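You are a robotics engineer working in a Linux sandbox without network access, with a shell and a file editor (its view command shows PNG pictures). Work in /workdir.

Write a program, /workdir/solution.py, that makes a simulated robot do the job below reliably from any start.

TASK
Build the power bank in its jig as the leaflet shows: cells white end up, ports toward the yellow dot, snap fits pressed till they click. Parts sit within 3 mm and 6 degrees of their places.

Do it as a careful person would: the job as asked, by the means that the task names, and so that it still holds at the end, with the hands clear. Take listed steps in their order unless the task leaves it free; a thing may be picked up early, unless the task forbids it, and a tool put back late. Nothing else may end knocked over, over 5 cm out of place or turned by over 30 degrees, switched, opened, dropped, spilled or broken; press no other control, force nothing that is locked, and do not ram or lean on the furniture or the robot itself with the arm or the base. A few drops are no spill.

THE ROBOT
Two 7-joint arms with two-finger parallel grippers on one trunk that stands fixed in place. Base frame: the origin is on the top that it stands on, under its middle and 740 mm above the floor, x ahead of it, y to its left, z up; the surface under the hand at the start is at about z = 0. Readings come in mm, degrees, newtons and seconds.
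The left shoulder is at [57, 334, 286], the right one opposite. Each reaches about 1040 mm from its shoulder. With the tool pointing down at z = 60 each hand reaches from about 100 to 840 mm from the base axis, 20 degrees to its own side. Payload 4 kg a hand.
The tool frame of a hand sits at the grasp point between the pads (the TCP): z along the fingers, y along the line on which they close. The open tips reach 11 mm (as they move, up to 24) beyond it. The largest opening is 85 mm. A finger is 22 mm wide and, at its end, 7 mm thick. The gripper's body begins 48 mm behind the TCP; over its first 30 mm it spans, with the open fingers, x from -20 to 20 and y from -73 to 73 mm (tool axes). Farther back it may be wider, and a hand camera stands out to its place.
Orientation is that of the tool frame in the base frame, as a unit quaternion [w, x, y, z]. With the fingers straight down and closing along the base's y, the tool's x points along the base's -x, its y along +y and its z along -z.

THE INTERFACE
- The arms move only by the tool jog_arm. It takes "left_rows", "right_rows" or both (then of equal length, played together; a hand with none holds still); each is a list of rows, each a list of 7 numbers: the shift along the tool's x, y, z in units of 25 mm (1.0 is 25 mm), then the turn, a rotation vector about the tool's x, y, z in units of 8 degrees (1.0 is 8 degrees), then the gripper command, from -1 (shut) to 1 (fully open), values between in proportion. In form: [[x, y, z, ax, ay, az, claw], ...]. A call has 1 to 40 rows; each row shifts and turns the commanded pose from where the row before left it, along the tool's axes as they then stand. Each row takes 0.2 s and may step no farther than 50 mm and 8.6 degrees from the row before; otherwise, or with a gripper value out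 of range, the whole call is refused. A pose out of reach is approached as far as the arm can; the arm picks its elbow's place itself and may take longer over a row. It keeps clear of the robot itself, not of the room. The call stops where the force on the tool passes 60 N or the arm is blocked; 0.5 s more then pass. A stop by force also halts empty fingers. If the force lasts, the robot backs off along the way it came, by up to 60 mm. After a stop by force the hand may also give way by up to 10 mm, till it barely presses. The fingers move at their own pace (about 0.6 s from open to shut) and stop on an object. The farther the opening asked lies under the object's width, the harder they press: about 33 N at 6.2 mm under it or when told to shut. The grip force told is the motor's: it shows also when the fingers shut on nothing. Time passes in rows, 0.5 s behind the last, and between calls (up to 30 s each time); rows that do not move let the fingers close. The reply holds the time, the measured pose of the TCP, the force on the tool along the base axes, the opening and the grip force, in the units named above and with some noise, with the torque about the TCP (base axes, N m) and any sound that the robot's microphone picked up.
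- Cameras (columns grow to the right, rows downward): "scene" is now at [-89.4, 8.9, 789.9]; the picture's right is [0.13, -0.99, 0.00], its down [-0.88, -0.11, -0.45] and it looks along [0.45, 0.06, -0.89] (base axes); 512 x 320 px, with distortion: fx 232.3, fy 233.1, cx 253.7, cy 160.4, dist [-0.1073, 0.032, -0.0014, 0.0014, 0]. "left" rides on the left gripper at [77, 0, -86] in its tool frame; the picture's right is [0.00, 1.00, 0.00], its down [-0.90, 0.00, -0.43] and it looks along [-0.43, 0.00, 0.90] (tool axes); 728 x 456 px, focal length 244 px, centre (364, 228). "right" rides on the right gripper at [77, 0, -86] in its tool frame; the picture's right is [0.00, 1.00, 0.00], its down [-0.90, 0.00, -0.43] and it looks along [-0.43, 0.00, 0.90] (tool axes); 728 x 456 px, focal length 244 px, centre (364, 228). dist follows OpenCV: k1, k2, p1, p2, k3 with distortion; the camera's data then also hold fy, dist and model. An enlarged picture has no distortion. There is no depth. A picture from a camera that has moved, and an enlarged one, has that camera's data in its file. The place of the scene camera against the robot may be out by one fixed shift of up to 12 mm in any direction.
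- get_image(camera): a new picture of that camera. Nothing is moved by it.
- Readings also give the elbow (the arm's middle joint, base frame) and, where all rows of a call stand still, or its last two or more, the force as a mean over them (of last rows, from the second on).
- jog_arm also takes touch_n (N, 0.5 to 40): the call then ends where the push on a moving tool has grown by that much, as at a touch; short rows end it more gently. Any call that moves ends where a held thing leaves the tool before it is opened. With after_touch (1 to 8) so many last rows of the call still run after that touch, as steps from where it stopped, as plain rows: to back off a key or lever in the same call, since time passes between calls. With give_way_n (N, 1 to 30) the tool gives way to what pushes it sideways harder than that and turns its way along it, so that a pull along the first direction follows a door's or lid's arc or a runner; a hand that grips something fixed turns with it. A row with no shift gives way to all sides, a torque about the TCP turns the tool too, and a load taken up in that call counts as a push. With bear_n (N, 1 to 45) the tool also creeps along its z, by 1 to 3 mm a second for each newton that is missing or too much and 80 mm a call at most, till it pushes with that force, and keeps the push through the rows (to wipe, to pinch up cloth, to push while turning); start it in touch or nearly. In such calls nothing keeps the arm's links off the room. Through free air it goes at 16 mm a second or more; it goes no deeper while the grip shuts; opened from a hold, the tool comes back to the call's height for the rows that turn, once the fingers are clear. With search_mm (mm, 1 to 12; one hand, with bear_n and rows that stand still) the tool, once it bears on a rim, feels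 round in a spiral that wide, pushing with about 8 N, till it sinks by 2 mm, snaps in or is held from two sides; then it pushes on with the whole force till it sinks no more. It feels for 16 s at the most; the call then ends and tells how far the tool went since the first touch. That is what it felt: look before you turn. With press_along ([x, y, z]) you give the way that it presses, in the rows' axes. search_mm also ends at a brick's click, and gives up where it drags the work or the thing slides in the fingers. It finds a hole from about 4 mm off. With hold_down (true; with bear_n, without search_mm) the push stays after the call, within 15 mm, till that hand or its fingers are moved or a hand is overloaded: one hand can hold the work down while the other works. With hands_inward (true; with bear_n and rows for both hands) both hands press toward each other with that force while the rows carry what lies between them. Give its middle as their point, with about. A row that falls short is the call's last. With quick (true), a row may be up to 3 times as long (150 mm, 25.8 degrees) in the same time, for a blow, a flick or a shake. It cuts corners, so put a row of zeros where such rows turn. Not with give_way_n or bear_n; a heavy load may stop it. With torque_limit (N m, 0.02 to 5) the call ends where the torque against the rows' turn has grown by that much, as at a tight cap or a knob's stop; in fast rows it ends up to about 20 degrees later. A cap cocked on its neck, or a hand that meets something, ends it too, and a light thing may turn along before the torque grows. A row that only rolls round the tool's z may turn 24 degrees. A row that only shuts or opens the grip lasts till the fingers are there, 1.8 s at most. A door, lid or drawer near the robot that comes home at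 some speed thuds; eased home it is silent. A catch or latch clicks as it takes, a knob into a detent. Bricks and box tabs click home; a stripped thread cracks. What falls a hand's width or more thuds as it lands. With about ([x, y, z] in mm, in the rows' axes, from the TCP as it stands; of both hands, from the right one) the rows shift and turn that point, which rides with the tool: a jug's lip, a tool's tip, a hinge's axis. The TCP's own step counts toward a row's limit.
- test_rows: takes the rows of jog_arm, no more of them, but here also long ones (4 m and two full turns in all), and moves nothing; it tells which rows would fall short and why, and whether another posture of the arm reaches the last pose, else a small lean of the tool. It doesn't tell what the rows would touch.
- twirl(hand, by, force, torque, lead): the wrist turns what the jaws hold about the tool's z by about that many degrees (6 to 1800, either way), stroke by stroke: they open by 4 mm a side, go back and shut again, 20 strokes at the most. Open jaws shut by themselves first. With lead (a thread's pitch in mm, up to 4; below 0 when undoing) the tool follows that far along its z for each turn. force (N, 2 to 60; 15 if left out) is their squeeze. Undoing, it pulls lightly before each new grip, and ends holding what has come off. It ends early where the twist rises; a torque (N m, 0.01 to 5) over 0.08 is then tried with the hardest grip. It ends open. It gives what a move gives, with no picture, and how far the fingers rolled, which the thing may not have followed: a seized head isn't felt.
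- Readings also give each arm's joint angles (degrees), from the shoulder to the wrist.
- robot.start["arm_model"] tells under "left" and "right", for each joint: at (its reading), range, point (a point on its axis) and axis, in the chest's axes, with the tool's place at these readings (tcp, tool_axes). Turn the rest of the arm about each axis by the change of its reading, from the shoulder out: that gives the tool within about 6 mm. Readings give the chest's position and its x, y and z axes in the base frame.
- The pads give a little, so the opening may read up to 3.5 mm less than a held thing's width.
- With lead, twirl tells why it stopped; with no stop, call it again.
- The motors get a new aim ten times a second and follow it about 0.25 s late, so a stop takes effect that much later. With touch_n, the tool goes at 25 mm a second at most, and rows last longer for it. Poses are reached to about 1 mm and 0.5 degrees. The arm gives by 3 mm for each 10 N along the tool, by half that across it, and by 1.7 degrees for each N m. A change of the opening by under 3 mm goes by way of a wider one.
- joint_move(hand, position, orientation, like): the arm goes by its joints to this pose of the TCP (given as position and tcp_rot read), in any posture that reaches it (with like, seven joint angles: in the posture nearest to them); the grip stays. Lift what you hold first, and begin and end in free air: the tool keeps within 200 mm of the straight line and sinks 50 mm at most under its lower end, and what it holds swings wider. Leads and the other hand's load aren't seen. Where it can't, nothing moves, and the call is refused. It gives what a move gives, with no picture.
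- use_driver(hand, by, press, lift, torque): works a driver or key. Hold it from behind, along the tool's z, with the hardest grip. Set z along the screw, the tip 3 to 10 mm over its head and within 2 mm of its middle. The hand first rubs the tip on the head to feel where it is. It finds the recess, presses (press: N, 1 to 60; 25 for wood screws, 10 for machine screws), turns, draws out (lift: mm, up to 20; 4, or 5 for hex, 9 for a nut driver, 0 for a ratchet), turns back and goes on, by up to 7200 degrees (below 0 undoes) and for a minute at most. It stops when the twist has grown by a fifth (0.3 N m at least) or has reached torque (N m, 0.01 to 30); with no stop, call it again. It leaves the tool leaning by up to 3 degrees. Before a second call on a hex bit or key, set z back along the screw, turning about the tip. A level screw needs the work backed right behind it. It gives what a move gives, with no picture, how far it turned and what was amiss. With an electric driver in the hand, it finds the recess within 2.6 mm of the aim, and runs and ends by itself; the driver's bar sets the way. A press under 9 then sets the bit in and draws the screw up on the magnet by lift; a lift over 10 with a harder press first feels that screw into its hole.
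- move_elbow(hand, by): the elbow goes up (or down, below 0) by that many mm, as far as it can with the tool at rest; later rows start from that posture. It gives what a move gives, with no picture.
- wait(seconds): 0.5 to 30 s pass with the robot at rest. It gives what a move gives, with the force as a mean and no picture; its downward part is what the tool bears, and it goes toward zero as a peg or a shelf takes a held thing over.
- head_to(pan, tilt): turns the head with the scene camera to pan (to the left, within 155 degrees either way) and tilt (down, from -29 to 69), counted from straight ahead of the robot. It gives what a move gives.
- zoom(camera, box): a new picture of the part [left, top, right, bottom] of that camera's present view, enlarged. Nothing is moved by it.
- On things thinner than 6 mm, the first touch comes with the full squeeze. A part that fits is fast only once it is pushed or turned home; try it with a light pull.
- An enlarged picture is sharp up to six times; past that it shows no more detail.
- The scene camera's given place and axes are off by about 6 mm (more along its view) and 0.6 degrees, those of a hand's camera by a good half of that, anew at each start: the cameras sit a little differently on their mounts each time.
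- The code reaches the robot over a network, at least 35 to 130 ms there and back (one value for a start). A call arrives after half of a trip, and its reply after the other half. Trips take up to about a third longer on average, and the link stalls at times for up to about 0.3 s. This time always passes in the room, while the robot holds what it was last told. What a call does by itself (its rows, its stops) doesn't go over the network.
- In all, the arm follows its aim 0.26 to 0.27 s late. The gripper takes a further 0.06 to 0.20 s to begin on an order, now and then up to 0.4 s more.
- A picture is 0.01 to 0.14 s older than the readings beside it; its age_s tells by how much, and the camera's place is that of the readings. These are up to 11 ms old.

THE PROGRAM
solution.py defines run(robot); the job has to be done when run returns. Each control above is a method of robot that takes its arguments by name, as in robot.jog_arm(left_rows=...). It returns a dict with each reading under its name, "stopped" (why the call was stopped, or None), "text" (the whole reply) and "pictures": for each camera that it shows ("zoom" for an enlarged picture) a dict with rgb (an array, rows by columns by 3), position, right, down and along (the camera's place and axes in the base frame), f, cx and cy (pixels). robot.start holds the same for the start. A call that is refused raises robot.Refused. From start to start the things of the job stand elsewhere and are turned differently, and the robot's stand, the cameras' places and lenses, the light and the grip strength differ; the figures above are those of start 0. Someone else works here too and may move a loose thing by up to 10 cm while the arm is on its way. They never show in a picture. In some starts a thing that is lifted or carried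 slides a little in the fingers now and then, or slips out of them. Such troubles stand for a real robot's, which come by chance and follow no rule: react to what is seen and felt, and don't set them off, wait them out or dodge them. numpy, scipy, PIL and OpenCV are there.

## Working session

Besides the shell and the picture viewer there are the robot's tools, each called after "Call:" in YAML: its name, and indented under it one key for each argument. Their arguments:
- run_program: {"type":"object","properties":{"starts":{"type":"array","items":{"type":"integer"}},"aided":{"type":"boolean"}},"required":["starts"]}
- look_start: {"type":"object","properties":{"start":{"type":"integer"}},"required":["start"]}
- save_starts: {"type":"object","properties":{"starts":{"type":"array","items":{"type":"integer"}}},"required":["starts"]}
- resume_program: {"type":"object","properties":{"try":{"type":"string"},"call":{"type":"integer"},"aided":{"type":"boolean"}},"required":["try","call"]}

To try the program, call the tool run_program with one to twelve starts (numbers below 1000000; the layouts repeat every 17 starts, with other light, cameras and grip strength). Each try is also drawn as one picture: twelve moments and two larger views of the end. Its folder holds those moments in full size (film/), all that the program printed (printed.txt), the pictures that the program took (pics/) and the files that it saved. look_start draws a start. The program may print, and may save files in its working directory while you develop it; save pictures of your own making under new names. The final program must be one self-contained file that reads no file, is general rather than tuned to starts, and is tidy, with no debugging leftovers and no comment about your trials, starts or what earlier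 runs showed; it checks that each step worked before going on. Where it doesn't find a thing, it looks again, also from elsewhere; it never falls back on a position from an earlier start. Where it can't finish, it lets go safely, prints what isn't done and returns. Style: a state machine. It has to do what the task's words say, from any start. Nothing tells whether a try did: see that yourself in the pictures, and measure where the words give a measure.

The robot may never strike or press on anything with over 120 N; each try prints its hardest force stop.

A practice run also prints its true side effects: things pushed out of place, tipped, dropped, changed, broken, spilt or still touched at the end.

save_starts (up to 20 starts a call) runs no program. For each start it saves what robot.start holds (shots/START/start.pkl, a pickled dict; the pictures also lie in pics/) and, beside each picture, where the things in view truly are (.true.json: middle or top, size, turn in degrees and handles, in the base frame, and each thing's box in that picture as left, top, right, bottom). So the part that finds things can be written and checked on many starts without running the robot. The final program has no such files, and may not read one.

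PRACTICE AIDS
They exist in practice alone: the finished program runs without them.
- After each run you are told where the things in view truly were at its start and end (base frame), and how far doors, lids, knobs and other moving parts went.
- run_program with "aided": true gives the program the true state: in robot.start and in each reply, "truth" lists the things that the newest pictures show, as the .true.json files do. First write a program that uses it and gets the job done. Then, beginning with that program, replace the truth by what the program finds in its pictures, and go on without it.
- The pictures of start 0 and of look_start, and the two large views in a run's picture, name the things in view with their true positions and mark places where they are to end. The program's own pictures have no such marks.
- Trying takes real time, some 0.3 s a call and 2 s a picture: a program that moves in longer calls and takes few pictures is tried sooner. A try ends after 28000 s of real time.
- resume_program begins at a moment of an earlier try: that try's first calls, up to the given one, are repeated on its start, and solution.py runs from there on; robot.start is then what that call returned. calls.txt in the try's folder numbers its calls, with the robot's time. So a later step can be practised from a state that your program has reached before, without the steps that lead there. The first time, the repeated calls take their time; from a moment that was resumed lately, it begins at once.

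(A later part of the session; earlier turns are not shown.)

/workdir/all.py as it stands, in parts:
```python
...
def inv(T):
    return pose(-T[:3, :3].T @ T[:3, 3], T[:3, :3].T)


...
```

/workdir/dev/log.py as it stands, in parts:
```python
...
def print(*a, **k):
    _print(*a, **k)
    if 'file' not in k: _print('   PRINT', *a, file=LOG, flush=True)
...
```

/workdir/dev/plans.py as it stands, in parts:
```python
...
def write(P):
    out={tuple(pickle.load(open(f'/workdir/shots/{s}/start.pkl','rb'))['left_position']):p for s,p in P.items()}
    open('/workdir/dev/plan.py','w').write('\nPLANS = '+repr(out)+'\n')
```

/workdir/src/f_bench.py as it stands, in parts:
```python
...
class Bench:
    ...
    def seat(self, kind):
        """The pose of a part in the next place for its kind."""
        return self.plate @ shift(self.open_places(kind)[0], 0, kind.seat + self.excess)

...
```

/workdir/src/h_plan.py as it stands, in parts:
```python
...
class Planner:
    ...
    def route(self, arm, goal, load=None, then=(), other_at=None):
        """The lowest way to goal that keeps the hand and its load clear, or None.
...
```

```bash
cd /workdir; sed -n 480,560p src/i_build.py; cat src/g_arm.py
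```

```text
        hover = min((seated.pose @ tool_down(0, 0, kind.size[2] + 70, yaw) for yaw in (0, 180)), key=arm.strain)
        views = []
        for tool in (hover @ shift(0, 45, -50), hover):
            self.travel(arm, tool)
            views.append(arm.look(seated.corners, 30))
        thing = measure(seated, views, bench.others(), kind in bench.fallen)
        self.jams += 1
        if thing.score < 0.45:
            bench.fallen.add(kind)
            self.plan_search(seated.middle)
            return State.SEARCH
        if bench.is_seated(thing) and (self.jams < 3 and not self.on_rim or self.has_clicked()):
            self.travel(arm, hover @ shift(z=35))
            return State.PRESS if kind.press else State.ADVANCE
        self.take_note(thing, views)
        return State.CHOOSE

    def advance(self):
        if self.has_popped() and self.budget > 0:
            return State.REFASTEN
        self.bench.build_in(self.steps.pop(0))
        self.sounds.clear()
        self.budget, self.jams, self.lookouts, self.visited = self.STATES_PER_STEP, 0, [], []
        return State.CHOOSE

    # When things go wrong, and at the end

    def recover(self, state):
        """Backs the working arm off and tells where to take the job up again."""
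        if state is State.WITHDRAW:
            self.setbacks += 1
            return State.WITHDRAW if self.setbacks < 8 else State.DONE
        if state is State.SURVEY:
            self.budget -= self.STATES_PER_STEP // 3
            return State.SURVEY
        arm, held = self.arm, self.held
        lost = held is not None and not self.still_holds()
        try:
            height = self.kind.entry + 10 if state is State.INSERT else 20
            stuck = not lost and (state is State.INSERT or arm.now[2, 3] < 200) and not arm.lift(height)
            if lost or stuck and held is not None:
                self.let_go()
                arm.rise(height + 20)
        except Trouble as trouble:
            print(trouble)
        if self.held is not None:
            self.setbacks += state is not State.INSERT
            return State.CARRY
        if held is None:
            return State.INSPECT if state in (State.INSERT, State.PRESS, State.INSPECT) else State.CHOOSE
        self.bench.fallen.add(self.grasp.thing.kind)
        place = apply(arm.now @ held, self.grasp.thing.kind.middle)
        self.plan_search(place)
        over_seat = self.seat is not None and np.linalg.norm(place[:2] - self.seat[:2, 3]) < 12
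        return State.INSPECT if over_seat else State.SEARCH

    def withdraw(self):
        """Puts down what is still held, on the free mat or else right where it is, and takes the hands clear."""
        arm = self.arm
        if self.held is not None and self.still_holds():
            if self.setbacks < 4:
                self.detour()
            else:
                arm.feel(shift(z=-apply(arm.aim @ self.held, self.grasp.thing.kind.corners)[:, 2].min()) @ arm.aim, 2)
                self.let_go()
                arm.lift(60)
        if self.bench is not None:
            self.work_with(None)
        return State.DONE


def run(robot):
    Builder(robot).run()
# ------------------------------------------------------------------ the arms

class Trouble(Exception):
    """A step did not go as planned."""


@dataclass
class Way:
    """Straight up to the first of the poses, along them by the joints, and straight down to the goal."""
    poses: list
    goal: np.ndarray
    then: tuple                # poses that must be in reach from the goal


def corner_angle(a, b, opposite):
    """The angle between the sides a and b of a triangle."""
    return np.degrees(np.arccos(np.clip((a * a + b * b - opposite * opposite) / (2 * a * b), -1, 1)))


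class Arm:
    """One arm.  aim is the pose it has been told to hold, now the pose it reads.

    Its elbow is kept straight over the line from shoulder to wrist, and so clear of the walls.
    Its wrist is kept bent, always the same way, so that a small move of the tool is a small one of the joints.
    """
    INNER_REACH, OUTER_REACH = 262.0, 722.0
    UPPER_ARM, FOREARM, WRIST_LENGTH, JOINT_OFFSET = 421.0, 314.0, 309.0, 11.8
    WRIST_RANGES = (-150, 14, -167), (150, 112, 167)

    def __init__(self, robot, side, readings, sounds):
        self.robot, self.side, self.readings, self.sounds = robot, side, readings, sounds
        self.sign = 1 if side == "left" else -1
        self.senses = np.array([-self.sign, 1, self.sign, 1, self.sign, 1, self.sign])
        self.shoulder = np.array(readings["chest position"]) + (60, 330 * self.sign, 0)
        self.aim = self.now
        self.opening = min(85.0, self.width)
        self.mount_error = np.zeros(6)
        self.mat_hue = None

    def reading(self, name):
        return np.array(self.readings[f"{self.side}_{name}"], float)

    @property
    def now(self):
        w, x, y, z = self.reading("tcp_rot")
        return pose(self.reading("position"), Rotation.from_quat([x, y, z, w]).as_matrix())

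    @property
    def width(self):
        return float(self.reading("gripper_width"))

    @property
    def joints(self):
        return self.reading("joint angles")

    def call(self, control, **arguments):
        try:
            reply = getattr(self.robot, control)(**arguments)
        except self.robot.Refused as refusal:
            raise Trouble(f"{control} was refused: {refusal}") from None
        if "left_position" in reply:
            self.readings.update(reply)
        self.sounds += re.findall("snap|pop", str(reply.get("heard")))
        return reply

    # Where the arm can go

    def tool_at(self, posture):
        """The pose of the tool at these joint angles."""
        a, b, c, d, e, f, g = posture * self.senses
        aside = self.sign * self.JOINT_OFFSET
        return (pose(self.shoulder) @ turn("z", a) @ turn("y", b) @ shift(0, aside, self.UPPER_ARM)
                @ turn("z", c) @ turn("y", d) @ shift(0, -aside, self.FOREARM)
                @ turn("z", e) @ turn("y", f) @ shift(z=self.WRIST_LENGTH) @ turn("z", g + 180))

    def wrist(self, T):
        """Where the wrist is from the shoulder."""
        return T[:3, 3] - self.WRIST_LENGTH * T[:3, 2] - self.shoulder

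    def folding(self, wrist):
        """How far the upper arm leans and the elbow bends to put the wrist at a place."""
        reach = np.linalg.norm(wrist)
        lean = np.degrees(np.arccos(wrist[2] / reach)) - corner_angle(self.UPPER_ARM, reach, self.FOREARM)
        return np.array([lean, 180 - corner_angle(self.UPPER_ARM, self.FOREARM, reach)])

    def posture(self, T):
        """The joint angles at a pose; None if it is out of reach."""
        wrist = self.wrist(T)
        if not self.INNER_REACH <= np.linalg.norm(wrist) <= self.OUTER_REACH:
            return None
        swing, (lean, bend) = heading(wrist), self.folding(wrist)
        if lean < -20 or lean + bend > 184:      # the elbow would stand out behind the shoulder or past the wrist
            return None
        hand = turn("y", -lean - bend) @ turn("z", -swing) @ T
        roll, pitch = heading(hand[:3, 2]), np.degrees(np.arccos(np.clip(hand[2, 2], -1, 1)))
        spin = heading((turn("y", -pitch) @ turn("z", -roll) @ hand)[:3, 0])
        angles = wrap(self.senses * (swing, lean, 0, bend, roll, pitch, spin + 180))
        return angles if np.array_equal(np.clip(angles[4:], *self.WRIST_RANGES), angles[4:]) else None

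    def reaches(self, *poses):
        """Whether the arm can go through these poses without unwinding a joint."""
        last = self.posture(poses[0])
        for T in poses[1:]:
            angles = None if last is None else self.posture(T)
            last = None if angles is None or max(abs(angles - last)) > 70 else angles
        return last is not None

    def strain(self, T):
        """How awkward a pose is."""
        angles = self.posture(T)
        if angles is None:
            return np.inf
        wrist = self.wrist(T)
        x, y, _ = wrist + self.shoulder
        across = max(-self.sign * T[1, 3] - 60, 0)
        near_trunk = max(np.interp(self.sign * y, (-330, -80, 120, 330), (320, 170, 170, -40)) - x, 0)
        return (0.1 * (abs(np.linalg.norm(wrist) - 490) + abs(angles[4]) + abs(angles[6] - 20))
                + 0.25 * across + 2 * near_trunk)

    def course(self, first, last, pull):
        """The poses on a move by the joints from one posture to another, drawn in toward the shoulder midway."""
        count = int(max(gap(self.tool_at(first), self.tool_at(last))[0] / 25, max(abs(last - first)) / 7)) + 3
        poses = []
        for angles, share in zip(np.linspace(first, last, count), abs(np.sin(np.linspace(0, np.pi, count))) ** 0.7):
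            wrist = self.wrist(self.tool_at(angles))
            radius = np.linalg.norm(wrist[:2])
            kept = max(1 - pull * share / radius, min((self.INNER_REACH + 25) / radius, 1))
            lean, bend = self.folding(wrist * (kept, kept, 1)) - self.folding(wrist)
            poses.append(self.tool_at(angles + (0, lean, 0, bend, 0, -(lean + bend) * np.cos(np.radians(angles[4])), 0)))
        return poses

    def legs(self, poses, first):
        """The few of these poses between which moves by the joints keep to them all, from a posture on; or None."""
        last = self.posture(poses[-1])
        if first is None or last is None:
            return None
        wanted = poses if len(poses) > 2 else [poses[0], blend(*poses, 0.5), poses[1]]
        between = np.linspace(first, last, len(wanted))
        strays = []
        for T, actual in zip(wanted[1:-1], map(self.tool_at, between[1:-1])):
            x, y, z = actual[:3, 3] - T[:3, 3]
            strays.append(max(np.hypot(x, y), -1.5 * z, z / 4, 2 * gap(T, actual)[1]))
        if max(strays) < (6 if len(poses) > 2 else 12):
            return poses[-1:]
        if len(poses) == 2:
            return None
        k = 1 + np.argmax(strays)
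        before, after = self.legs(poses[:k + 1], first), self.legs(poses[k:], self.posture(poses[k]))
        return before and after and before + after

    def rows(self, poses, stride=45.0, swing=8.3):
        rows, last = [], self.aim
        for goal in poses:
            distance, angle = gap(last, goal)
            count = int(max(distance / stride, angle / swing)) + 1
            for T in [blend(last, goal, (k + 1) / count) for k in range(count)]:
                step = inv(last) @ T
                rows.append([*(step[:3, 3] / 25).tolist(), *(rotvec(step) / 8).tolist(), self.claw])
                last = T
        return rows

    def can_follow(self, poses):
        """Asks the robot whether it reaches all of these poses in turn."""
        rows = self.rows(poses, stride=400, swing=60)
        return "every row is in reach" in self.call("test_rows", **{f"{self.side}_rows": rows})["text"]

    # Moving

    @property
    def claw(self):
        return float(np.clip(self.opening / 42.5 - 1, -1, 1))

    def jog(self, rows, **options):
        return self.call("jog_arm", **{f"{self.side}_rows": rows}, **options)

    def follow(self, poses, stride=45.0):
        """Goes through poses in free air."""
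        rows = self.rows(poses, stride)
        for k in range(0, len(rows), 40):
            stopped = self.jog(rows[k:k + 40])["stopped"]
            if stopped:
                self.lose_aim()
                raise Trouble(stopped)
        self.aim = poses[-1]
        distance, angle = gap(self.aim, self.now)
        if distance > 10 or angle > 3.5:
            self.lose_aim()
            raise Trouble(f"the {self.side} arm fell short by {distance:.0f} mm and {angle:.0f} degrees")

    def lose_aim(self):
        self.aim = self.now

    def settle(self, T, tolerance=0.9):
        """Goes straight to a pose close by.  If the tool ends off it, it is told the pose outright."""
        if max(gap(self.aim, T)) > 0.05:
            self.follow([T], 25)
        distance, angle = gap(T, self.now)
        if distance > tolerance or angle > 0.6 * tolerance:
            self.aim_at(T)

    def aim_at(self, T, posture=None):
        """Goes by the joints to a pose told outright, where rows tell only steps from the pose told before."""
        x, y, z, w = Rotation.from_matrix(T[:3, :3]).as_quat()
        like = self.joints if posture is None else posture
        stopped = self.call("joint_move", hand=self.side, position=T[:3, 3].tolist(), orientation=[w, x, y, z],
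                            like=like.tolist())["stopped"]
        if stopped:
            self.lose_aim()
            raise Trouble(stopped)
        self.aim = T

    def go(self, way):
        if gap(self.aim, way.poses[0])[0] > 1 or abs(self.width - self.opening) > 2:
            self.follow(way.poses[:1])
        for T in self.legs(way.poses, self.joints) or way.poses[not self.reaches(way.poses[0]):]:
            self.aim_at(T, self.posture(T))
        if way.then and not self.can_follow([way.goal, *way.then]):
            raise Trouble(f"the {self.side} arm cannot go on from here")
        self.settle(way.goal, 2.5)
        self.raise_elbow()

    def fly(self, goal):
        """A move high over everything, for as long as the bench is not known."""
        if self.reaches(goal):
            self.raise_elbow()
            self.aim_at(goal, self.posture(goal))

    def raise_elbow(self):
        """Brings the elbow back over the line from shoulder to wrist if it has swung out."""
        out = self.wrist(self.now)
        if abs(np.cross(out, self.reading("elbow") - self.shoulder)[2]) > 90 * np.linalg.norm(out[:2]):
            self.call("move_elbow", hand=self.side, by=300)

    def rise(self, height, stride=12.0):
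        self.follow([shift(z=height) @ self.aim], stride)

    def lift(self, height):
        """Rises unless something holds the hand back.  Tells whether it came free."""
        return not self.feel(shift(z=height) @ self.aim, 8, 5)

    def feel(self, goal, force, stride=4.0):
        """Goes straight toward goal till the push has grown by force.  Tells whether it has."""
        start = self.aim
        stopped = self.jog(self.rows([goal], max(stride, gap(start, goal)[0] / 38)), touch_n=force)["stopped"]
        if not stopped:
            self.aim = goal
        elif "as much as was asked" in stopped:
            way = goal[:3, 3] - start[:3, 3]
            self.aim = blend(start, goal, (self.now[:3, 3] - start[:3, 3]) @ way / (way @ way))
        else:
            self.lose_aim()
            raise Trouble(stopped)
        return bool(stopped)

    def bear(self, force, seconds=1.4, lift=0.0):
        """Pushes along the tool, giving way sideways, and eases off.  Tells the height reached."""
        self.jog([[0] * 6 + [self.claw]] * min(int(seconds / 0.2), 40), bear_n=force, give_way_n=1)
        reached = self.now
        self.aim_at(shift(z=lift) @ reached)
        return reached[2, 3]

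    def set_fingers(self, opening):
        self.opening = opening
        self.jog([[0] * 6 + [self.claw]] * 2)

    def rest(self, seconds=0.5):
        self.call("wait", seconds=seconds)

    # Looking

    def look(self, points=None, margin=10.0, box=None):
        """An enlarged picture that holds these points with a margin, or else that box."""
        self.rest()
        if box is None:
            local = apply(inv(self.now @ CAMERA_MOUNT @ twist(self.mount_error)), points)
            depth = np.maximum(local[:, 2:], 30)
            pixels = local[:, :2] / depth * CAMERA_F + np.divide(CAMERA_SIZE, 2)
            pad = margin / depth * CAMERA_F
            low, high = (pixels - pad).min(0), (pixels + pad).max(0)
            half = np.clip(max((high - low) / CAMERA_SIZE), 1 / 6, 1) * np.divide(CAMERA_SIZE, 2)
            middle = np.clip((low + high) / 2, half, CAMERA_SIZE - half)
            box = [*(middle - half), *(middle + half)]
        picture = self.call("zoom", camera=self.side, box=[float(v) for v in box])["pictures"]["zoom"]
        return self.view_of(picture)

    def view_of(self, picture):
        return View(picture, self.reading("position"), self.width, self.mount_error, self.mat_hue)
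```

```bash
cd /workdir; cat src/f_bench.py; cat dev/x.py; cat dev/build.sh; cat dev/log.py
```

```text
# ------------------------------------------------------------------ what is known of the bench

def distance_to_boxes(points, boxes):
    """How near points come to boxes, given as rows of x0, x1, y0, y1, z0, z1; 18 mm at most."""
    low, high, points = boxes[:, ::2].T, boxes[:, 1::2].T, points.T
    for axis in (2, 0, 1):
        points = points[:, (points[axis] > low[axis].min() - 18) & (points[axis] < high[axis].max() + 18)]
    squares = sum(np.maximum(abs(p - (a + b)[:, None] / 2) - (b - a)[:, None] / 2, 0) ** 2
                  for p, a, b in zip(points, low, high))
    return float(np.sqrt(squares.min(initial=18.0 ** 2)))


def box_corners(boxes):
    return np.array([corner for box in boxes for corner in product(box[:2], box[2:4], box[4:])])


def box_points(boxes):
    """Points all through boxes, 10 mm apart at most."""
    axes = [[np.linspace(a, b, int((b - a) / 10) + 2) for a, b in box.reshape(3, 2)] for box in boxes]
    return np.concatenate([np.stack(np.meshgrid(*lines), -1).reshape(-1, 3) for lines in axes])


def bounding_box(points):
    return np.c_[points.min(0), points.max(0)].reshape(1, 6)


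class Bench:
    """The jig, the parts built into it, the loose things around it and the walls."""
    GRID, FINE_GRID, EXTENT, RANGE = 10, 4, (1100, 1800), 570

    def __init__(self, jig, views):
        self.jig = jig
        self.plate = jig.pose @ shift(z=PLATE_TOP)
        self.leaflet = find_leaflet(views, jig.pose)
        self.fixed = [jig, self.leaflet, *[Thing(PILLAR, shift(x, y)) for x, y in PILLARS]]
        self.finished = Thing(POWER_BANK, self.plate)
        self.built, self.loose = [], []
        self.excess = 0.0          # how much higher than planned the housing has come to stand
        self.rejected = []         # sightings that a closer look did not bear out
        self.fallen = set()        # the kinds of which a part has left the fingers
        self.origin = np.array([-100.0, self.plate[1, 3] - self.EXTENT[1] / 2])
        self.extent = self._mat_extent(views)
        self.walls = self._walls()
        for view in views:
            self.update(view)

    # The room

    def _places(self, grid):
        return np.moveaxis(np.mgrid[:self.EXTENT[0]:grid, :self.EXTENT[1]:grid], 0, -1) + self.origin

    def _cells(self, places, grid):
        cells = np.clip(np.round((places[..., :2] - self.origin) / grid), 0, np.divide(self.EXTENT, grid) - 1)
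        return tuple(np.moveaxis(cells.astype(int), -1, 0))

    def _mat_extent(self, views):
        """How far the mat goes ahead, to the right and to the left."""
        places = self._places(self.GRID)
        points = np.dstack([places, np.zeros(places.shape[:2])])
        floor = np.zeros(places.shape[:2], bool)
        for view in views:
            pixels = view.project(points)
            u, v = np.moveaxis(np.clip(pixels, 0, view.size - 1).astype(int), -1, 0)
            floor |= view.inside(pixels) & (view.mask(*GROUND) | claim(self.jig, view))[v, u]
        floor = ndimage.binary_opening(floor, np.ones((3, 3)))
        regions, _ = ndimage.label(ndimage.binary_closing(floor, np.ones((3, 3)), iterations=4))
        x, y = np.moveaxis(places, -1, 0)
        off_mat = regions != regions[self._cells(self.plate[:3, 3], self.GRID)]
        ends = [np.ma.array(way, mask=off_mat).max(axis).compressed() for way, axis in ((x, 0), (-y, 1), (y, 1))]
        return np.array([np.percentile(values, 70) for values in ends]) * (1, -1, 1)

    def _walls(self):
        """Points on the robot's pillars and over the mat's edges, which count as walls except on the robot's side."""
        ahead, right, left = self.extent
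        outline = [(ahead, y) for y in np.arange(right, left, self.GRID)]
        outline += product(np.arange(0, ahead, self.GRID), (right, left))
        outline += [point + place for place in PILLARS for point in PILLAR.solids[0].outline[::6]]
        return np.array([(x, y, z) for x, y in outline for z in range(0, 700, 25)])

    def has_floor(self, place):
        ahead, right, left = self.extent
        return 0 < place[0] < ahead - 15 and right + 15 < place[1] < left - 15

    def holds(self, place):
        """Whether a part of the kit may be at a place."""
        return self.has_floor(place) and np.linalg.norm(place[:2] - self.plate[:2, 3]) < self.RANGE

    def obstacles(self, but=None, things=None):
        """Points on the walls and on all things, or on these, but one."""
        return np.concatenate([self.walls] + [thing.surface for thing in things or self.others() if thing is not but])

    def skyline(self, margin=16):
        """A function that tells how high points must be to pass over the jig and the parts within a margin of them."""
        grid = self.FINE_GRID
        obstacles = np.concatenate([thing.surface for thing in [self.jig] + self.built + self.loose])
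        unknown = abs(self._places(grid)[..., 1] - self.plate[1, 3]) > self.RANGE + 90
        heights = np.float32(300 * unknown)
        np.maximum.at(heights, self._cells(obstacles, grid), obstacles[:, 2] + 14)
        heights = cv2.dilate(heights, cv2.getStructuringElement(cv2.MORPH_ELLIPSE, (margin // grid * 2 + 1,) * 2))
        return lambda points: heights[self._cells(points, grid)]

    def headroom(self, place):
        """How high a load passes over a place: above the parts that may have been moved there or are not yet found."""
        tops = [thing.top for thing in self.loose
                if np.linalg.norm(thing.corners[:, :2] - place[:2], axis=1).min() < 160]
        tops += [kind.size[2] for kind in LEAFLET_STEPS if len(self.parts(kind)) < len(self.open_places(kind))]
        return 12 + max([16] + tops)

    # What lies where

    def update(self, view):
        """Forgets what a view shows to be gone and adds what is new in it."""
        for thing in list(self.loose):
            bare = bare_share(thing, view) or 0.0
            if bare > 0.8:
                self.loose.remove(thing)
            elif bare > 0.35:
                thing.score = min(thing.score, 0.7)
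        for kind in filter(self.open_places, [kind for kind in LEAFLET_STEPS if kind in self.fallen]):
            self._look_on_jig(kind, view)
        taken = claims(self.fixed + self.built + [thing for thing in self._sure() if thing.kind not in DULL_PARTS], view)
        for kinds in filter(None, [tuple(filter(self.open_places, kinds)) for kinds in SEARCH_ORDER]):
            dull = kinds[0] in DULL_PARTS
            found = find_things(view, taken | claims(self._sure() if dull else [], view), self.holds, kinds, 0.0)
            taken |= claims(found, view)
            for new in found:
                if not dull or not self._within(JIG, new.middle):
                    self._note(new)
        likely = self.likely_parts()
        self.loose = [thing for thing in self.loose if thing in likely or thing.score > 0.7
                      or thing.kind in FIXTURES and thing is self.parts(thing.kind)[0]]

    def _look_on_jig(self, kind, view):
        """Looks for a fallen part on top of what is built, and on the jig's plate."""
        alike = np.zeros_like(view.hand_mask)
        for thing in self.built:
            alike &= ~view.covered(thing.kind.solids, thing.pose)
            if kind.resembles(thing.kind):
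                alike |= claim(thing, view)
        due = next(filter(self.open_places, LEAFLET_STEPS))
        for base, level, taken in ((POWER_BANK, PLATE_TOP + due.seat + due.entry, alike),
                                   (JIG, PLATE_TOP, claims(self.fixed + self.built, view))):
            taken = taken | claims(self._sure(), view)
            for new in find_things(view, taken, lambda place: self._within(base, place), (kind,), level):
                self._note(new)

    def _sure(self):
        return [thing for thing in self.loose if thing.score > 0.72 or thing.level >= PLATE_TOP - 0.1]

    def _within(self, base, place):
        return np.all(abs(apply(inv(self.plate), place)[:2]) < base.size[:2] / 2 + 2)

    def _note(self, new):
        """Takes a sighting in, unless there is a better one of that thing or it has twice come to nothing."""
        group = next(kinds for kinds in SEARCH_ORDER if new.kind in kinds)
        twins = [thing for thing in self.loose if thing.kind in group and thing.overlaps(new)]
        refuted = sum(thing.kind is new.kind and thing.overlaps(new) for thing in self.rejected) > 1
        if not refuted and all(new.score > thing.score for thing in twins):
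            self.loose = [thing for thing in self.loose if thing not in twins] + [new]

    def forget(self, thing):
        self.loose = [other for other in self.loose if other is not thing]

    def reject(self, thing):
        self.forget(thing)
        self.rejected.append(thing)

    def build_in(self, kind):
        self.built.append(Thing(kind, self.seat(kind)))
        self.loose = [thing for thing in self.loose if self.open_places(thing.kind)]
        self.rejected.clear()

    def parts(self, kind):
        """The loose things of a kind, the surest first."""
        return sorted((thing for thing in self.loose if thing.kind is kind), key=attrgetter("score"), reverse=True)

    def likely_parts(self):
        """Of each kind of part the surest sightings, as many as are still to be built in."""
        return [thing for kind in LEAFLET_STEPS for thing in self.parts(kind)[:len(self.open_places(kind))]]

    def others(self, thing=None):
        return [other for other in self.fixed + self.built + self.loose if other is not thing]

    def open_places(self, kind):
        """The places along the jig that still lack a part of a kind."""
        return kind.places[sum(thing.kind is kind for thing in self.built):]

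    def seat(self, kind):
        """The pose of a part in the next place for its kind."""
        return self.plate @ shift(self.open_places(kind)[0], 0, kind.seat + self.excess)

    def is_seated(self, thing):
        kind, off = thing.kind, inv(self.seat(thing.kind)) @ thing.pose
        turned = abs(wrap(heading(off[:3, 0]) * 360 / kind.symmetry)) * kind.symmetry / 360 if kind.symmetry else 0
        return np.linalg.norm(apply(off, kind.middle) - kind.middle) < 3.5 and off[2, 2] > 0.997 and turned < 4

    def seats(self, kind, held):
        """The poses that a part may have in the next place.  A round one is turned so that the fingers close across."""
        yaws = range(0, 360, kind.symmetry) if kind.symmetry else np.array([0, 180]) - tool_yaw(inv(held))
        return [self.seat(kind) @ turn("z", yaw) for yaw in yaws]

    def loose_parts(self, T, boxes, but=None):
        """The loose parts that reach into boxes at pose T."""
        return [thing for thing in self.likely_parts()
                if thing is not but and distance_to_boxes(apply(inv(T), thing.surface), boxes) < 1.5]

    def in_the_way(self, kind):
        """The loose parts that would keep a part, or the hand with it, from its place."""
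        x, tips, width = kind.grip
        tool = self.seat(kind) @ tool_down(x, 0, tips + finger_reach(width), 0)
        return (self.loose_parts(self.plate, np.array([[-70, 70, -18, 18, -12, 130]]))
                + self.loose_parts(tool, hand_boxes(width + 10)[:11]))

    def lying_on(self, thing):
        """The loose parts that would be thrown off if a thing were lifted."""
        inside = bounding_box(thing.kind.corners) + (4, -4, 4, -4, 0, 10)
        return [other for other in self.loose_parts(thing.pose, inside, thing)
                if other.middle[2] > thing.middle[2] - 1 and other.kind.long]


from r import *
import time
def setup(name,layout,side,kind,tool,q,width):
    R=Run(name); case=max(i for i,c in enumerate(R.C) if c[0]=='update'); b=builder(R,case,layout)
    m=[c for c in R.C if c[0]=='measure' and c[4][0][0]==kind.name][-1]; th=things(m[4])[0]
    b.bench.loose=[t for t in b.bench.loose if not (t.kind is kind and t.overlaps(th))]+[th]
    arm=b.arms[side]
    g=next(g for g in b.planner.grasps([th]) if g.arm is arm and np.linalg.norm(g.tool[:3,3]-tool)<1 and abs(arm.posture(g.tool)[6]-q[6])<30)
    b.bench.loose.remove(th); b.arm=arm; b.grasp=g; b.held=g.held
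    T=shift(z=14)@g.tool; put(arm,T,dls(arm,np.array(q),T)); arm.opening=0; arm.readings[arm.side+'_gripper_width']=width
    print(arm.joints, arm.posture(T), np.linalg.norm(arm.wrist(T)))
    return b,arm,g
for a in (('033_start116',14,1,CELL,(576.6,127.23,56.35),[50, 54, -2, 47, 17, 82, 81],18),('033_start115',13,0,BOARD,(326.01,-285.46,39.53),[66, 63, -2, 48, 1, 68, 94],7)):
    b,arm,g=setup(*a); kind=g.thing.kind
    print('extent',b.bench.extent,'stations',[b.planner.station(x)[:3,3] for x in b.arms],'leaflet',b.bench.fixed[1].pose[:3,3])
    seat=b.planner.seat_for(arm,kind,b.held,g.width)
    over = shift(z=kind.entry + np.clip(bite(kind, b.held), 12, LONGEST_SLIDE) + 3)
    if kind is CELL: over = shift(-42, 0, TRAVEL_HEIGHT + 14 - seat[2, 3])
    tool=over@seat@inv(b.held)
    op=Planner._profile
    def prof(s,poses,*k):
        h,t=op(s,poses,*k); P=[shift(z=z - T[2, 3]) @ T for T, z in zip(poses, h)]
        print(h.round().astype(int).tolist(),t,'reach',[int(np.linalg.norm(arm.wrist(T))) for T in P][:6], arm.reaches(*P[1:]));return h,t
    Planner._profile=prof
    print(b.route(arm,tool,(seat@inv(b.held),)) is not None)
    Planner._profile=op
#!/bin/bash
cd /workdir; cat src/[a-y]_*.py "$@" > solution.py; python3 -m py_compile solution.py


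# ---- development only
import pickle, time as _time, zlib, traceback
np.set_printoptions(precision=2, suppress=True, linewidth=200)
LOG = open('log.txt', 'w'); VIEWS = []; CUR = {}
def L(*a): print(*a, file=LOG, flush=True)
_print = print
def print(*a, **k):
    _print(*a, **k)
    if 'file' not in k: _print('   PRINT', *a, file=LOG, flush=True)
def _wrap(owner, name, after):
    old = owner[name] if isinstance(owner, dict) else getattr(owner, name)
    def new(*a, **k):
        t = _time.time(); r = old(*a, **k); after(r, _time.time() - t, *a, **k); return r
    if isinstance(owner, dict): owner[name] = new
    else: setattr(owner, name, new)
def _th(t): return '%s %s yaw %.1f tilt %.1f lvl %.1f s %.2f' % (t.kind.name, t.middle.round(1), heading(t.kind.lengthwise(t.pose)), np.degrees(np.arccos(np.clip(t.pose[2, 2], -1, 1))), t.level, t.score)
def _call(r, dt, arm, control, **k):
    CUR['n'] = CUR.get('n', 0) + 1
    if r.get('truth'): CUR['truth'] = r['truth']
    if control == 'test_rows':
        if 'every row is in reach' not in r['text']: L('     #%d test_rows' % CUR['n'], arm.side, r['text'][:230].replace('\n', ' '))
        return
    opts = {a: b for a, b in k.items() if a in ('touch_n', 'bear_n', 'give_way_n', 'search_mm')}
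    if control in ('jog_arm', 'joint_move', 'move_elbow') or r.get('heard'):
        rows = k.get(arm.side + '_rows', [])
        L('     #%d %.1f %s %s n=%d' % (CUR['n'], r.get('time', 0), arm.side[0], control[:5], len(rows)), opts or '', arm.now[:3, 3], 'w %.1f' % arm.width, 'F', arm.reading('force'), ('HEARD ' + str(r['heard'])) if r.get('heard') else '', (r['stopped'] or '')[:200], ('E', arm.reading('elbow').round().tolist(), arm.reading('joint angles').round().tolist()) if control == 'move_elbow' or r['stopped'] and not opts else ('Q', arm.joints.round().astype(int).tolist()) if control == 'joint_move' else '')
    if r.get('time', 0) > CUR.get('cap', 2200): raise SystemError('dev time cap')
_wrap(Arm, 'call', _call)
_c2 = Arm.call
def _call2(arm, control, **k):
    try: return _c2(arm, control, **k)
    except Trouble as t:
        L('     REFUSED', control, arm.side, 'at', arm.now[:3, 3], arm.joints.round().tolist(), {a: np.round(b, 2).tolist() for a, b in k.items() if a in ('position', 'orientation', 'like')}, t); raise
Arm.call = _call2
def _view(r, dt, arm, picture):
    r.n = len(VIEWS)
    VIEWS.append(dict(side=arm.side, pic={**picture, 'rgb': cv2.imencode('.png', picture['rgb'])[1]}, tcp=arm.reading('position'), w=arm.width, err=arm.mount_error, hue=arm.mat_hue, state=CUR.get('state'), call=CUR.get('n'), truth=CUR.get('truth')))
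    L('     view', r.n)
_wrap(Arm, 'view_of', _view)
CASES = []
def _dump(things): return [(t.kind.name, t.pose, t.score, t.examined) for t in things]
def _true(r):
    tr = sorted([t for t in CUR.get('truth') or [] if r.kind.name.split()[-2 if r.kind.name[-3:] in ('cap', 'der') else -1] in t['name'] and r.kind.name.split()[-1] in t['name']], key=lambda t: np.linalg.norm(t['centre'] - r.middle))[:1]
    return ''.join('TRUE %s yaw %s tilt %s' % (t['centre'], t.get('yaw'), t.get('tilt')) for t in tr)
def _measure(r, dt, thing, views, others, fallen=False):
    CASES.append(('measure', [v.n for v in views], _dump([thing]), _dump(others), _dump([r]), fallen)); L('   measure case', len(CASES) - 1, _th(thing), '->', _th(r), '%.1fs' % dt, _true(r))
_wrap(globals(), 'measure', _measure)
def _held(r, dt, kind, held, view):
    tr = [t for t in CUR.get('truth') or [] if kind.name.split()[-1] in t['name'] and np.linalg.norm(t['centre'] - apply(view.tool @ r.pose, kind.middle)) < 19]
    for t in tr: L('   truly off', apply(inv(view.tool), t['centre']) - apply(r.pose, kind.middle), 'from grip', apply(inv(view.tool), t['centre']) - apply(held, kind.middle), 'tilt', t.get('tilt'))
    CASES.append(('held', [view.n], kind.name, held, r.pose)); D = inv(shift(z=16)) @ r.pose @ inv(held) @ shift(z=16)
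    L('   held case', len(CASES) - 1, kind.name, 'moved', D[:3, 3], rotvec(D), 'support %.2f n %d %.1fs' % (r.support, r.count, dt))
_wrap(globals(), 'measure_held', _held)
_wrap(globals(), 'calibrate', lambda r, dt, *a: L('   calibrate', r[0][:3, 3], heading(r[0][:3, 0]), list(r[1].values()), r[2:], '%.1fs' % dt))
def _update(r, dt, bench, view, *a):
    new = [t for t in bench.loose if t not in CUR.get('loose', [])]; gone = [t for t in CUR.get('loose', []) if t not in bench.loose]
    CUR['loose'] = list(bench.loose); CASES.append(('update', [view.n], _dump(bench.others()), len(bench.built), [k.name for k in bench.fallen]))
    L('   update %.1fs' % dt, a[1:] or '', ''.join('\n      + ' + _th(t) + (' ' + _true(t) if t.kind in bench.fallen else '') for t in new), ''.join('\n      - ' + _th(t) for t in gone))
_wrap(Bench, 'update', _update)
def _state(name):
    old = getattr(Builder, name)
    def new(self):
        CUR['state'] = name
        if self.bench: CUR['loose'] = list(self.bench.loose)
        L('%s %s t=%.0f real=%.0f cpu=%.0f' % (name.upper(), '%s@%d' % (self.kind.name, len(self.steps)) if self.steps else '', self.arms[0].readings['time'], _time.time() - CUR['t0'], _time.process_time()))
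        r = old(self); g = self.grasp
        if name == 'choose' and g and r in (State.EXAMINE, State.TAKE):
            L('   grasp', g.arm.side, _th(g.thing), 'tool', g.tool[:3, 3], 'yaw %.0f lean %.0f open %.0f w %.1f detours %d cost %.0f' % (tool_yaw(g.tool), np.degrees(np.arcsin(g.tool[2, 0])), g.opening, g.width, g.detours, g.cost))
        if name == 'carry' and self.seat is not None: L('   goal', self.seat[:3, 3], 'tool z %.2f' % (self.seat @ inv(self.held))[2, 3])
        if name == 'press': L('   press home z %.2f' % (PLATE_TOP + self.bench.excess + self.kind.seat + self.kind.press[1] + finger_reach(self.kind.press[2])), self.sounds)
        return r
    setattr(Builder, name, new)
for _s in State:
    if _s is not State.DONE: _state(_s.value)
def run(robot):
    CUR['t0'] = _time.time(); CUR['truth'] = robot.start.get('truth')
    if 'prepare' in globals(): prepare(robot)
    try: Builder(robot).run()
    except SystemError: print('dev time cap')
    except Exception: L(traceback.format_exc()); raise
    finally: pickle.dump((VIEWS, CASES), open('data.pkl', 'wb'))
```

```bash
cd /workdir/dev; wc -l /tmp/base_moved.txt /tmp/base_fallen.txt; python3 - <<'E'
s=open('x.py').read()
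i=s.index("    op=Planner._profile")
s=s[:i]+'''    t=time.time(); w=b.route(arm,tool,(seat@inv(b.held),))
    print(w is not None, time.time()-t)
    if w: print([T[:3,3].round().astype(int).tolist() for T in w.poses])
'''
open('x.py','w').write(s)
E
timeout 300 python3 x.py; cat dry.py
```

```text
  150 /tmp/base_moved.txt
   30 /tmp/base_fallen.txt
  180 total
[47.68 66.83 -1.68 38.51 17.03 76.18 82.34] [48.15 66.77  0.   38.55 15.45 76.02 82.92] 694.6905738329052
extent [ 730.   -769.76  540.24] stations [array([453.82, 399.46, 340.  ]), array([ 317.02, -636.42,  340.  ])] leaflet [ 520.02 -121.76    0.  ]
True 0.08915209770202637
[[577, 127, 160], [523, 85, 160], [486, 54, 161], [454, 27, 161], [427, 2, 184], [402, -20, 186], [382, -39, 187], [364, -55, 187], [350, -68, 187], [338, -78, 187], [330, -85, 187], [324, -89, 181], [322, -88, 174], [324, -83, 174], [338, -62, 174]]
[65.72 62.94 -1.81 48.6   1.14 67.81 94.05] [66.36 62.88  0.   48.65 -0.61 67.81 94.88] 671.2019423686369
extent [ 740.   -519.98  790.02] stations [array([317.12, 636.32, 340.  ]), array([ 458.48, -364.96,  340.  ])] leaflet [540.08 130.02   0.  ]
False 0.4978752136230469
"""offline dry run: fake robot and perception, real planner and state machine"""
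import os
os.environ['OMP_NUM_THREADS']=os.environ['OPENBLAS_NUM_THREADS']='1'
import dv as G
from r import *
import time,traceback
cv2.setNumThreads(1)
LAY=pickle.load(open('lay.pkl','rb'));START=pickle.load(open('/workdir/shots/0/start.pkl','rb'))
LIM=np.array([175,126,175,145,175,117,175])
def th(t): return '%s %s yaw %.0f tilt %.0f' % (t.kind.name, t.middle.round(), heading(t.kind.lengthwise(t.pose)), np.degrees(np.arccos(np.clip(t.pose[2, 2], -1, 1))))
def links(a,q):
    A,B,C,D=(q*a.senses)[:4];E=a.shoulder+apply(turn('z',A)@turn('y',B),[0,a.sign*11.8,421]);T=a.tool_at(q);W=a.wrist(T)+a.shoulder
    return np.r_[np.linspace(a.shoulder,E,12)[3:],np.linspace(E,W,10),np.linspace(W,apply(T,[0,0,-100]),6)]
class FV:
    def __init__(s,arm,points,margin):
        s.tool=arm.now;s.cam=s.tool@CAMERA_MOUNT;s.eye=s.cam[:3,3];s.n=0
        l=apply(inv(s.cam),points);d=np.maximum(l[:,2:],30);p=l[:,:2]/d*CAMERA_F+np.divide(CAMERA_SIZE,2);pad=margin/d*CAMERA_F
        lo,hi=(p-pad).min(0),(p+pad).max(0);half=np.clip(max((hi-lo)/CAMERA_SIZE),1/6,1)*np.divide(CAMERA_SIZE,2);m=np.clip((lo+hi)/2,half,CAMERA_SIZE-half);s.lo,s.hi=m-half,m+half;s.hand=hand_prisms(arm.width)
    def sees(s,t):
        l=apply(inv(s.cam),t.corners)
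        if l[:,2].min()<20: return False
        p=l[:,:2]/l[:,2:]*CAMERA_F+np.divide(CAMERA_SIZE,2);ok=np.all((p>s.lo)&(p<s.hi),1)
        for h in s.hand: ok&=~h.hides(apply(inv(s.tool),t.corners),CAMERA_MOUNT[:3,3],0)
        return ok.mean()>.5 and t.hidden_share(s.eye,[o for o in W.all() if o is not t])<.6
class World:
    class Refused(Exception): pass
    def all(s): return s.fixed+s.built+s.loose
    def note(s,*a):
        s.log.append('%5.0f '%s.t+' '.join(map(str,a)))
    def event(s,k,*a):
        if k not in s.events or s.verbose: s.note('!!',k,*a)
        s.events.add(k)
    def reply(s,stopped=None,heard=None):
        r={'time':s.t,'stopped':stopped,'heard':heard,'text':'every row is in reach'}
        for a in s.arms:
            T=s.T[a];x,y,z,w=Rotation.from_matrix(T[:3,:3]).as_quat();q=s.q[a]
            r.update({a.side+'_position':T[:3,3].copy(),a.side+'_tcp_rot':[w,x,y,z],a.side+'_joint angles':q.copy(),a.side+'_gripper_width':s.w[a],a.side+'_elbow':links(a,q)[9]})
        return r
    def load(s,a): return next((t for t,h in s.held.items() if a in h),None)
    def check(s,a,T,q,kind):
        t=s.load(a);b=next(x for x in s.arms if x is not a)
        if t: t.pose=T@s.held[t][a]
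        hand=hand_boxes(s.w[a]);P=T[:3,3]
        for o in s.all():
            if o is t or o in s.held or (o.kind is not LEAFLET and np.linalg.norm(o.middle[:2]-P[:2])>450): continue
            if room_for(T,hand,o.surface)<.3 and s.state not in('insert','press') and not (s.state in('take','detour') and (o is s.b.grasp.thing or o.overlaps(s.b.grasp.thing) and o.kind is s.b.grasp.thing.kind or o is s.last)): s.event('hand-'+('part' if o in s.loose else o.kind.name[:7]),kind,s.state,a.side,P.round(),th(o))
            if t and s.state not in('insert',) and kind=='joint' and room_for(t.pose,bounding_box(t.kind.corners),o.surface)<.3: s.event('load-hit',s.state,P.round(),th(o))
        pts=apply(T,box_corners(hand));L=links(a,q);ah,ri,le=s.extent
        if pts[:,2].min()<-.5: s.event('hand-mat',kind,s.state,P.round())
        if pts[:,0].max()>ah or pts[:,1].min()<ri or L[:,0].max()>ah-45 or L[:,1].min()<ri+45: s.event('wall',kind,s.state,a.side,P.round())
        if cKDTree(L).query(s.fixed[1].surface)[0].min()<50: s.event('link-leaflet',kind,s.state,P.round())
        if L[:,2].min()<110 and any(cKDTree(L).query(o.surface)[0].min()<50 for o in s.built+s.loose if o not in s.held) or L[:,2].min()<48: s.event('link-low',kind,s.state,P.round())
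        d=np.linalg.norm(L[:,:2]-(-15,0),axis=1).min()
        if d<100: s.event('pole',kind,s.state,a.side,P.round(),round(d))
        d=cKDTree(np.r_[L,pts]).query(links(b,s.q[b]))[0].min()
        if d<95 and s.state!='hand_over': s.event('arms',kind,s.state,a.side,P.round(),round(d))
        if (abs(q)>LIM).any(): s.event('limit',kind,s.state,a.side,q.round())
    def joint_move(s,hand,position,orientation,like):
        a=s.arm[hand];w,x,y,z=orientation;T=pose(position,Rotation.from_quat([x,y,z,w]).as_matrix());q=s.q[a];p=np.array(like)
        if gap(a.tool_at(p),T)[0]>1: p=dls(a,p,T)
        for qq in np.linspace(q,p,int(abs(p-q).max()/5)+2)[1:]: s.check(a,a.tool_at(qq),qq,'joint')
        s.t+=.6+abs(p-q).max()/20;s.q[a],s.T[a]=p,T;s.check(a,T,p,'joint');return s.reply()
    def jog_arm(s,left_rows=None,right_rows=None,touch_n=None,**k):
        a=s.arms[left_rows is None];rows=left_rows or right_rows;T,q=s.T[a],s.q[a];stopped=None
        s.fingers(a,(rows[0][6]+1)*42.5);t=s.load(a)
        for r in rows:
            N=T@twist(np.array(r[:6])*([25]*3+[8]*3));s.t+=.2
            if touch_n and t and apply(N@s.held[t][a],t.kind.corners)[:,2].min()<-.5: stopped='as much as was asked';break
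            T=N
            if gap(a.tool_at(q),T)[0]>12 or r is rows[-1]: q=dls(a,q,T,25);s.check(a,T,q,'jog')
        s.T[a],s.q[a]=T,q;s.t+=.6
        if t: t.pose=T@s.held[t][a]
        return s.reply(stopped)
    def fingers(s,a,opening):
        t=s.load(a);T=s.T[a]
        if t and opening>s.w[a]+1:
            del s.held[t][a];s.w[a]=opening;s.last=t
            if not s.held[t]:
                del s.held[t]
                if s.state!='insert': s.land(t)
        elif not t:
            if opening<1 and s.state in('take','hand_over'):
                for o in s.loose:
                    p=apply(inv(T),o.surface);p=p[(abs(p[:,0])<11)&(p[:,2]<24)&(p[:,2]>-14)&(abs(p[:,1])<s.w[a]/2)]
                    if len(p):
                        w=s.b.grasp.width if s.state=='take' else o.kind.size[1]
                        s.held.setdefault(o,{})[a]=inv(T)@o.pose;s.w[a]=w-.3;return
            s.w[a]=opening
    def land(s,t):
        if t.level>3: s.event('let fall',th(t))
        best=max((UPRIGHT,*t.kind.tumbled,*[inv(x) for x in t.kind.tumbled]),key=lambda R:R[2,:3]@t.pose[2,:3])
        if not t.kind.symmetry and abs(t.pose[2,2])<.5: up=t.pose[2,:3]*(1,1,0);up/=np.linalg.norm(up)
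        else: up=best[2,:3]
        R=pose(axes=Rotation.align_vectors([0,0,1],t.pose[:3,:3]@up)[0].as_matrix())@pose(axes=t.pose[:3,:3]);t.pose=shift(*t.middle[:2])@resting(t.kind,R)
        s.note('lies',th(t))
    def test_rows(s,**k): return {'text':'every row is in reach'}
    def wait(s,seconds): s.t+=seconds;return s.reply()
    def move_elbow(s,hand,by):
        a=s.arm[hand];p=a.posture(s.T[a]);s.t+=2
        if p is not None: s.q[a]=p
        return s.reply()
def noisy(t,d,score,ex=False):
    m=shift(*t.middle);return Thing(t.kind,m@flat(*W.rng.normal(0,d,2),0,W.rng.normal(0,d))@inv(m)@t.pose,score,ex)
def twin(t,r=16): return min((o for o in W.loose if o.kind is t.kind and np.linalg.norm(o.middle-t.middle)<r),key=lambda o:np.linalg.norm(o.middle-t.middle),default=None)
def look(arm,points=None,margin=10.,box=None): arm.rest();return FV(arm,points,margin)
Arm.look=look
def update(B,v):
    for t in list(B.loose):
        if not twin(t) and v.sees(t): B.loose.remove(t)
    for t in W.loose:
        if t not in W.held and t.kind in LEAFLET_STEPS and B.open_places(t.kind) and B.holds(t.middle) and v.sees(t) and not any(o.kind is t.kind and o.overlaps(t) for o in B.loose): B._note(noisy(t,1.,.85))
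Bench.update=update
def fmeasure(t,views,others,fallen=False):
    o=twin(t)
    if o and not any(v.sees(o) for v in views) and CURB[0]==t: W.event('blind',th(t))
    return noisy(o,.3,.85,True) if o else Thing(t.kind,t.pose,.2,True)
CURB=[None]
G.measure=fmeasure;G.bare_share=lambda t,v:0. if twin(t) else 1.;G.shows_seated=lambda *a:True
G.measure_held=lambda kind,held,v:Fit(W.held[W.load(W.b.arm)][W.b.arm],.9,100)
def insert(b):
    arm,kind=b.arm,b.kind;tool=b.seat@inv(b.held);t=W.load(arm);arm.settle(shift(z=max(arm.aim[2,3]-tool[2,3],0))@tool);arm.follow([tool],12);b.let_go();arm.rise(kind.size[2]+10 if kind is not CELL else 70)
    if not b.bench.is_seated(t): W.event('not seated',th(t))
    W.loose.remove(t);W.built.append(t);return State.ADVANCE
Builder.insert=insert
def wrapstate(name):
    old=getattr(Builder,name)
    def new(b):
        W.state=name;W.count[name]=W.count.get(name,0)+1;c=time.process_time();r=old(b);g=b.grasp
        W.note(name,'->',r.name,'cpu %.1f'%(time.process_time()-c),(g.arm.side,th(g.thing),'yaw %.0f lean %.0f w %.0f det %d cost %.0f'%(tool_yaw(g.tool),np.degrees(np.arcsin(g.tool[2,0])),g.width,g.detours,g.cost)) if name=='choose' and r in(State.EXAMINE,State.TAKE) else '')
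        return r
    setattr(Builder,name,new)
for st in State:
    if st is not State.DONE: wrapstate(st.value)
G.print=lambda *a:W.note('PRINT',*a)
def free_pose(kind,tilt,centre,spread_,gapmin,others,B,rng,yaw=None):
    for n in range(400):
        r=spread_*np.sqrt(rng.uniform())*(1+n/100);ang=rng.uniform(0,6.28);p=centre[:2]+r*np.array([np.cos(ang),np.sin(ang)])
        t=Thing(kind,flat(*p,0,rng.uniform(0,360) if yaw is None else yaw)@resting(kind,tilt))
        if not B.holds(t.middle) or t.corners[:,0].min()<10 or t.corners[:,0].max()>B.extent[0]-40: continue
        l=others[1]
        if abs(apply(inv(l.pose),t.corners)[:,1]).min()<215 and apply(inv(l.pose),t.corners)[:,0].max()>-gapmin: continue
        if all(t.distance_to(o)>gapmin for o in others if np.linalg.norm(o.middle[:2]-p)<330): return t
def scenario(seed,mode,verbose=False):
    """mode: moved / fallen / full"""
    global W
    rng=np.random.default_rng(seed);W=World();W.rng=rng;W.verbose=verbose;W.t=0;W.log=[];W.events=set();W.held={};W.count={};W.last=None;W.start=START;W.state=''
    dump,extent,n=LAY[seed%17];ts=things(dump);jig=ts[0];W.extent=jig.middle[[0,1,1]]+(365,-666,660)
    B=Bench.__new__(Bench);G.find_leaflet=lambda *a:ts[1];Bench._mat_extent=lambda *a:W.extent+rng.uniform(-15,5,3)*(1,-1,1);B.__init__(jig,[])
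    b=W.b=Builder(W);b.bench=B;b.planner=Planner(B,b.arms);W.arms=b.arms;W.arm={a.side:a for a in b.arms};W.fixed=list(B.fixed)
    B.loose=[t for t in ts[5:]];keep=B.likely_parts()+[t for t in B.loose if t.kind in FIXTURES];W.loose=[]
    for t in sorted(keep,key=lambda t:t.kind not in FIXTURES):
        if t.kind in FIXTURES or t.score>.7 and all(t.distance_to(o)>3 for o in W.fixed+W.loose if o.kind not in FIXTURES): W.loose.append(Thing(t.kind,t.pose))
    for kind in LEAFLET_STEPS:
        while sum(t.kind is kind for t in W.loose)<len(kind.places): W.loose.append(free_pose(kind,UPRIGHT,jig.middle+(-60,-150,0),200,15,W.fixed+W.loose,B,rng))
    for k,t in enumerate(W.loose):
        if t.kind in (BOARD,CELL,STOPPER) and any(o.kind in FIXTURES and t.distance_to(o)<3 for o in W.loose): t.pose=shift(z={BOARD:12,CELL:4,STOPPER:4}[t.kind]-t.level)@t.pose
    B.loose=[];k=0 if mode=='full' else int(rng.choice([0,1,2,4,7,8,9,10,11,12,13,14,15,16] if isinstance(mode,str) else mode[1]))
    mode=mode if isinstance(mode,str) else mode[0]
    if mode=='fallen' and k==11: k=15
    for kind in b.steps[:k]:
        W.loose.remove(next(t for t in W.loose if t.kind is kind));B.build_in(kind)
    b.steps=b.steps[k:];W.built=list(B.built);kind=b.kind
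    for t in list(W.loose):     # what the first steps would have cleared away from the stack
        if k>1 and t.kind in LEAFLET_STEPS and (t.distance_to(jig)<3 or t.kind in LATE_PARTS and t.distance_to(B.finished)<55):
            W.loose.remove(t);W.loose.append(free_pose(t.kind,UPRIGHT,jig.middle+(-150,0,0),200,30,W.all()+[Thing(JIG,jig.pose@shift(0,y)) for y in(-40,40)],B,rng))
    B.loose=[noisy(t,1.2,.9) for t in W.loose];W.T,W.q,W.w={},{},{}
    for a in b.arms: T=b.planner.station(a);W.T[a],W.q[a],W.w[a]=T,a.posture(T),30.;a.aim=T;a.opening=30.
    b.arms[0].readings.update(W.reply());b.arm=b.arms[0];t=None
    if mode!='full':
        old=[t for t in W.loose if t.kind is kind][-1];W.loose.remove(old);seen=next(o for o in B.loose if o.kind is kind and o.overlaps(old))
        if mode=='moved': t=free_pose(kind,UPRIGHT,old.middle,100,6,W.all(),B,rng)
        else:
            tilts=(UPRIGHT,)+kind.tumbled if kind.long else kind.tumbled+(ON_END,);u=rng.uniform()
            t=free_pose(kind,tilts[rng.integers(len(tilts))],u*old.middle+(1-u)*jig.middle,70,2,W.all(),B,rng);B.fallen.add(kind)
        W.loose.append(t);B.loose.remove(seen)
        for o in [o for o in W.loose if o.kind is kind and o is not t]:    # the others of its kind are built in first
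            W.loose.remove(o);B.loose=[x for x in B.loose if x.kind is not kind];B.build_in(kind);W.built=list(B.built);b.steps.pop(0)
        B.loose.append(noisy(t,1.2,.8));b.steps=b.steps[:1];W.what=th(t);W.note('layout',seed%17,'jig',jig.middle.round(),W.what,'near',[(o.kind.name,round(t.distance_to(o))) for o in W.all() if o is not t and t.distance_to(o)<25])
    else: W.what='full'
    b.STATES_PER_STEP=b.budget=45;Builder.survey=lambda b:State.CHOOSE;c=time.process_time()
    try: b.run()
    except Exception: W.note(traceback.format_exc());W.events.add('CRASH')
    W.ok=not b.steps;W.cpu=time.process_time()-c
    return W
if __name__=='__main__':
    mode=sys.argv[1] if ':' not in sys.argv[1] else (sys.argv[1].split(':')[0],eval(sys.argv[1].split(':')[1]));seeds=eval(sys.argv[2])
    for seed in [seeds] if isinstance(seeds,int) else seeds:
        w=scenario(seed,mode,isinstance(seeds,int));tr=[l for l in w.log if 'PRINT' in l and 'built' not in l]
        sys.stdout.write('%d %s %s t=%.0f cpu=%.0f ex %d det %d ho %d se %d tr %d %s\n'%(seed,'ok' if w.ok else 'FAIL',w.what,w.t,w.cpu,*[w.count.get(k,0) for k in('examine','detour','hand_over','search')],len(tr),sorted(w.events) or ''));sys.stdout.flush()
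        if isinstance(seeds,int): sys.stdout.write('\n'.join(w.log)+'\n')
```

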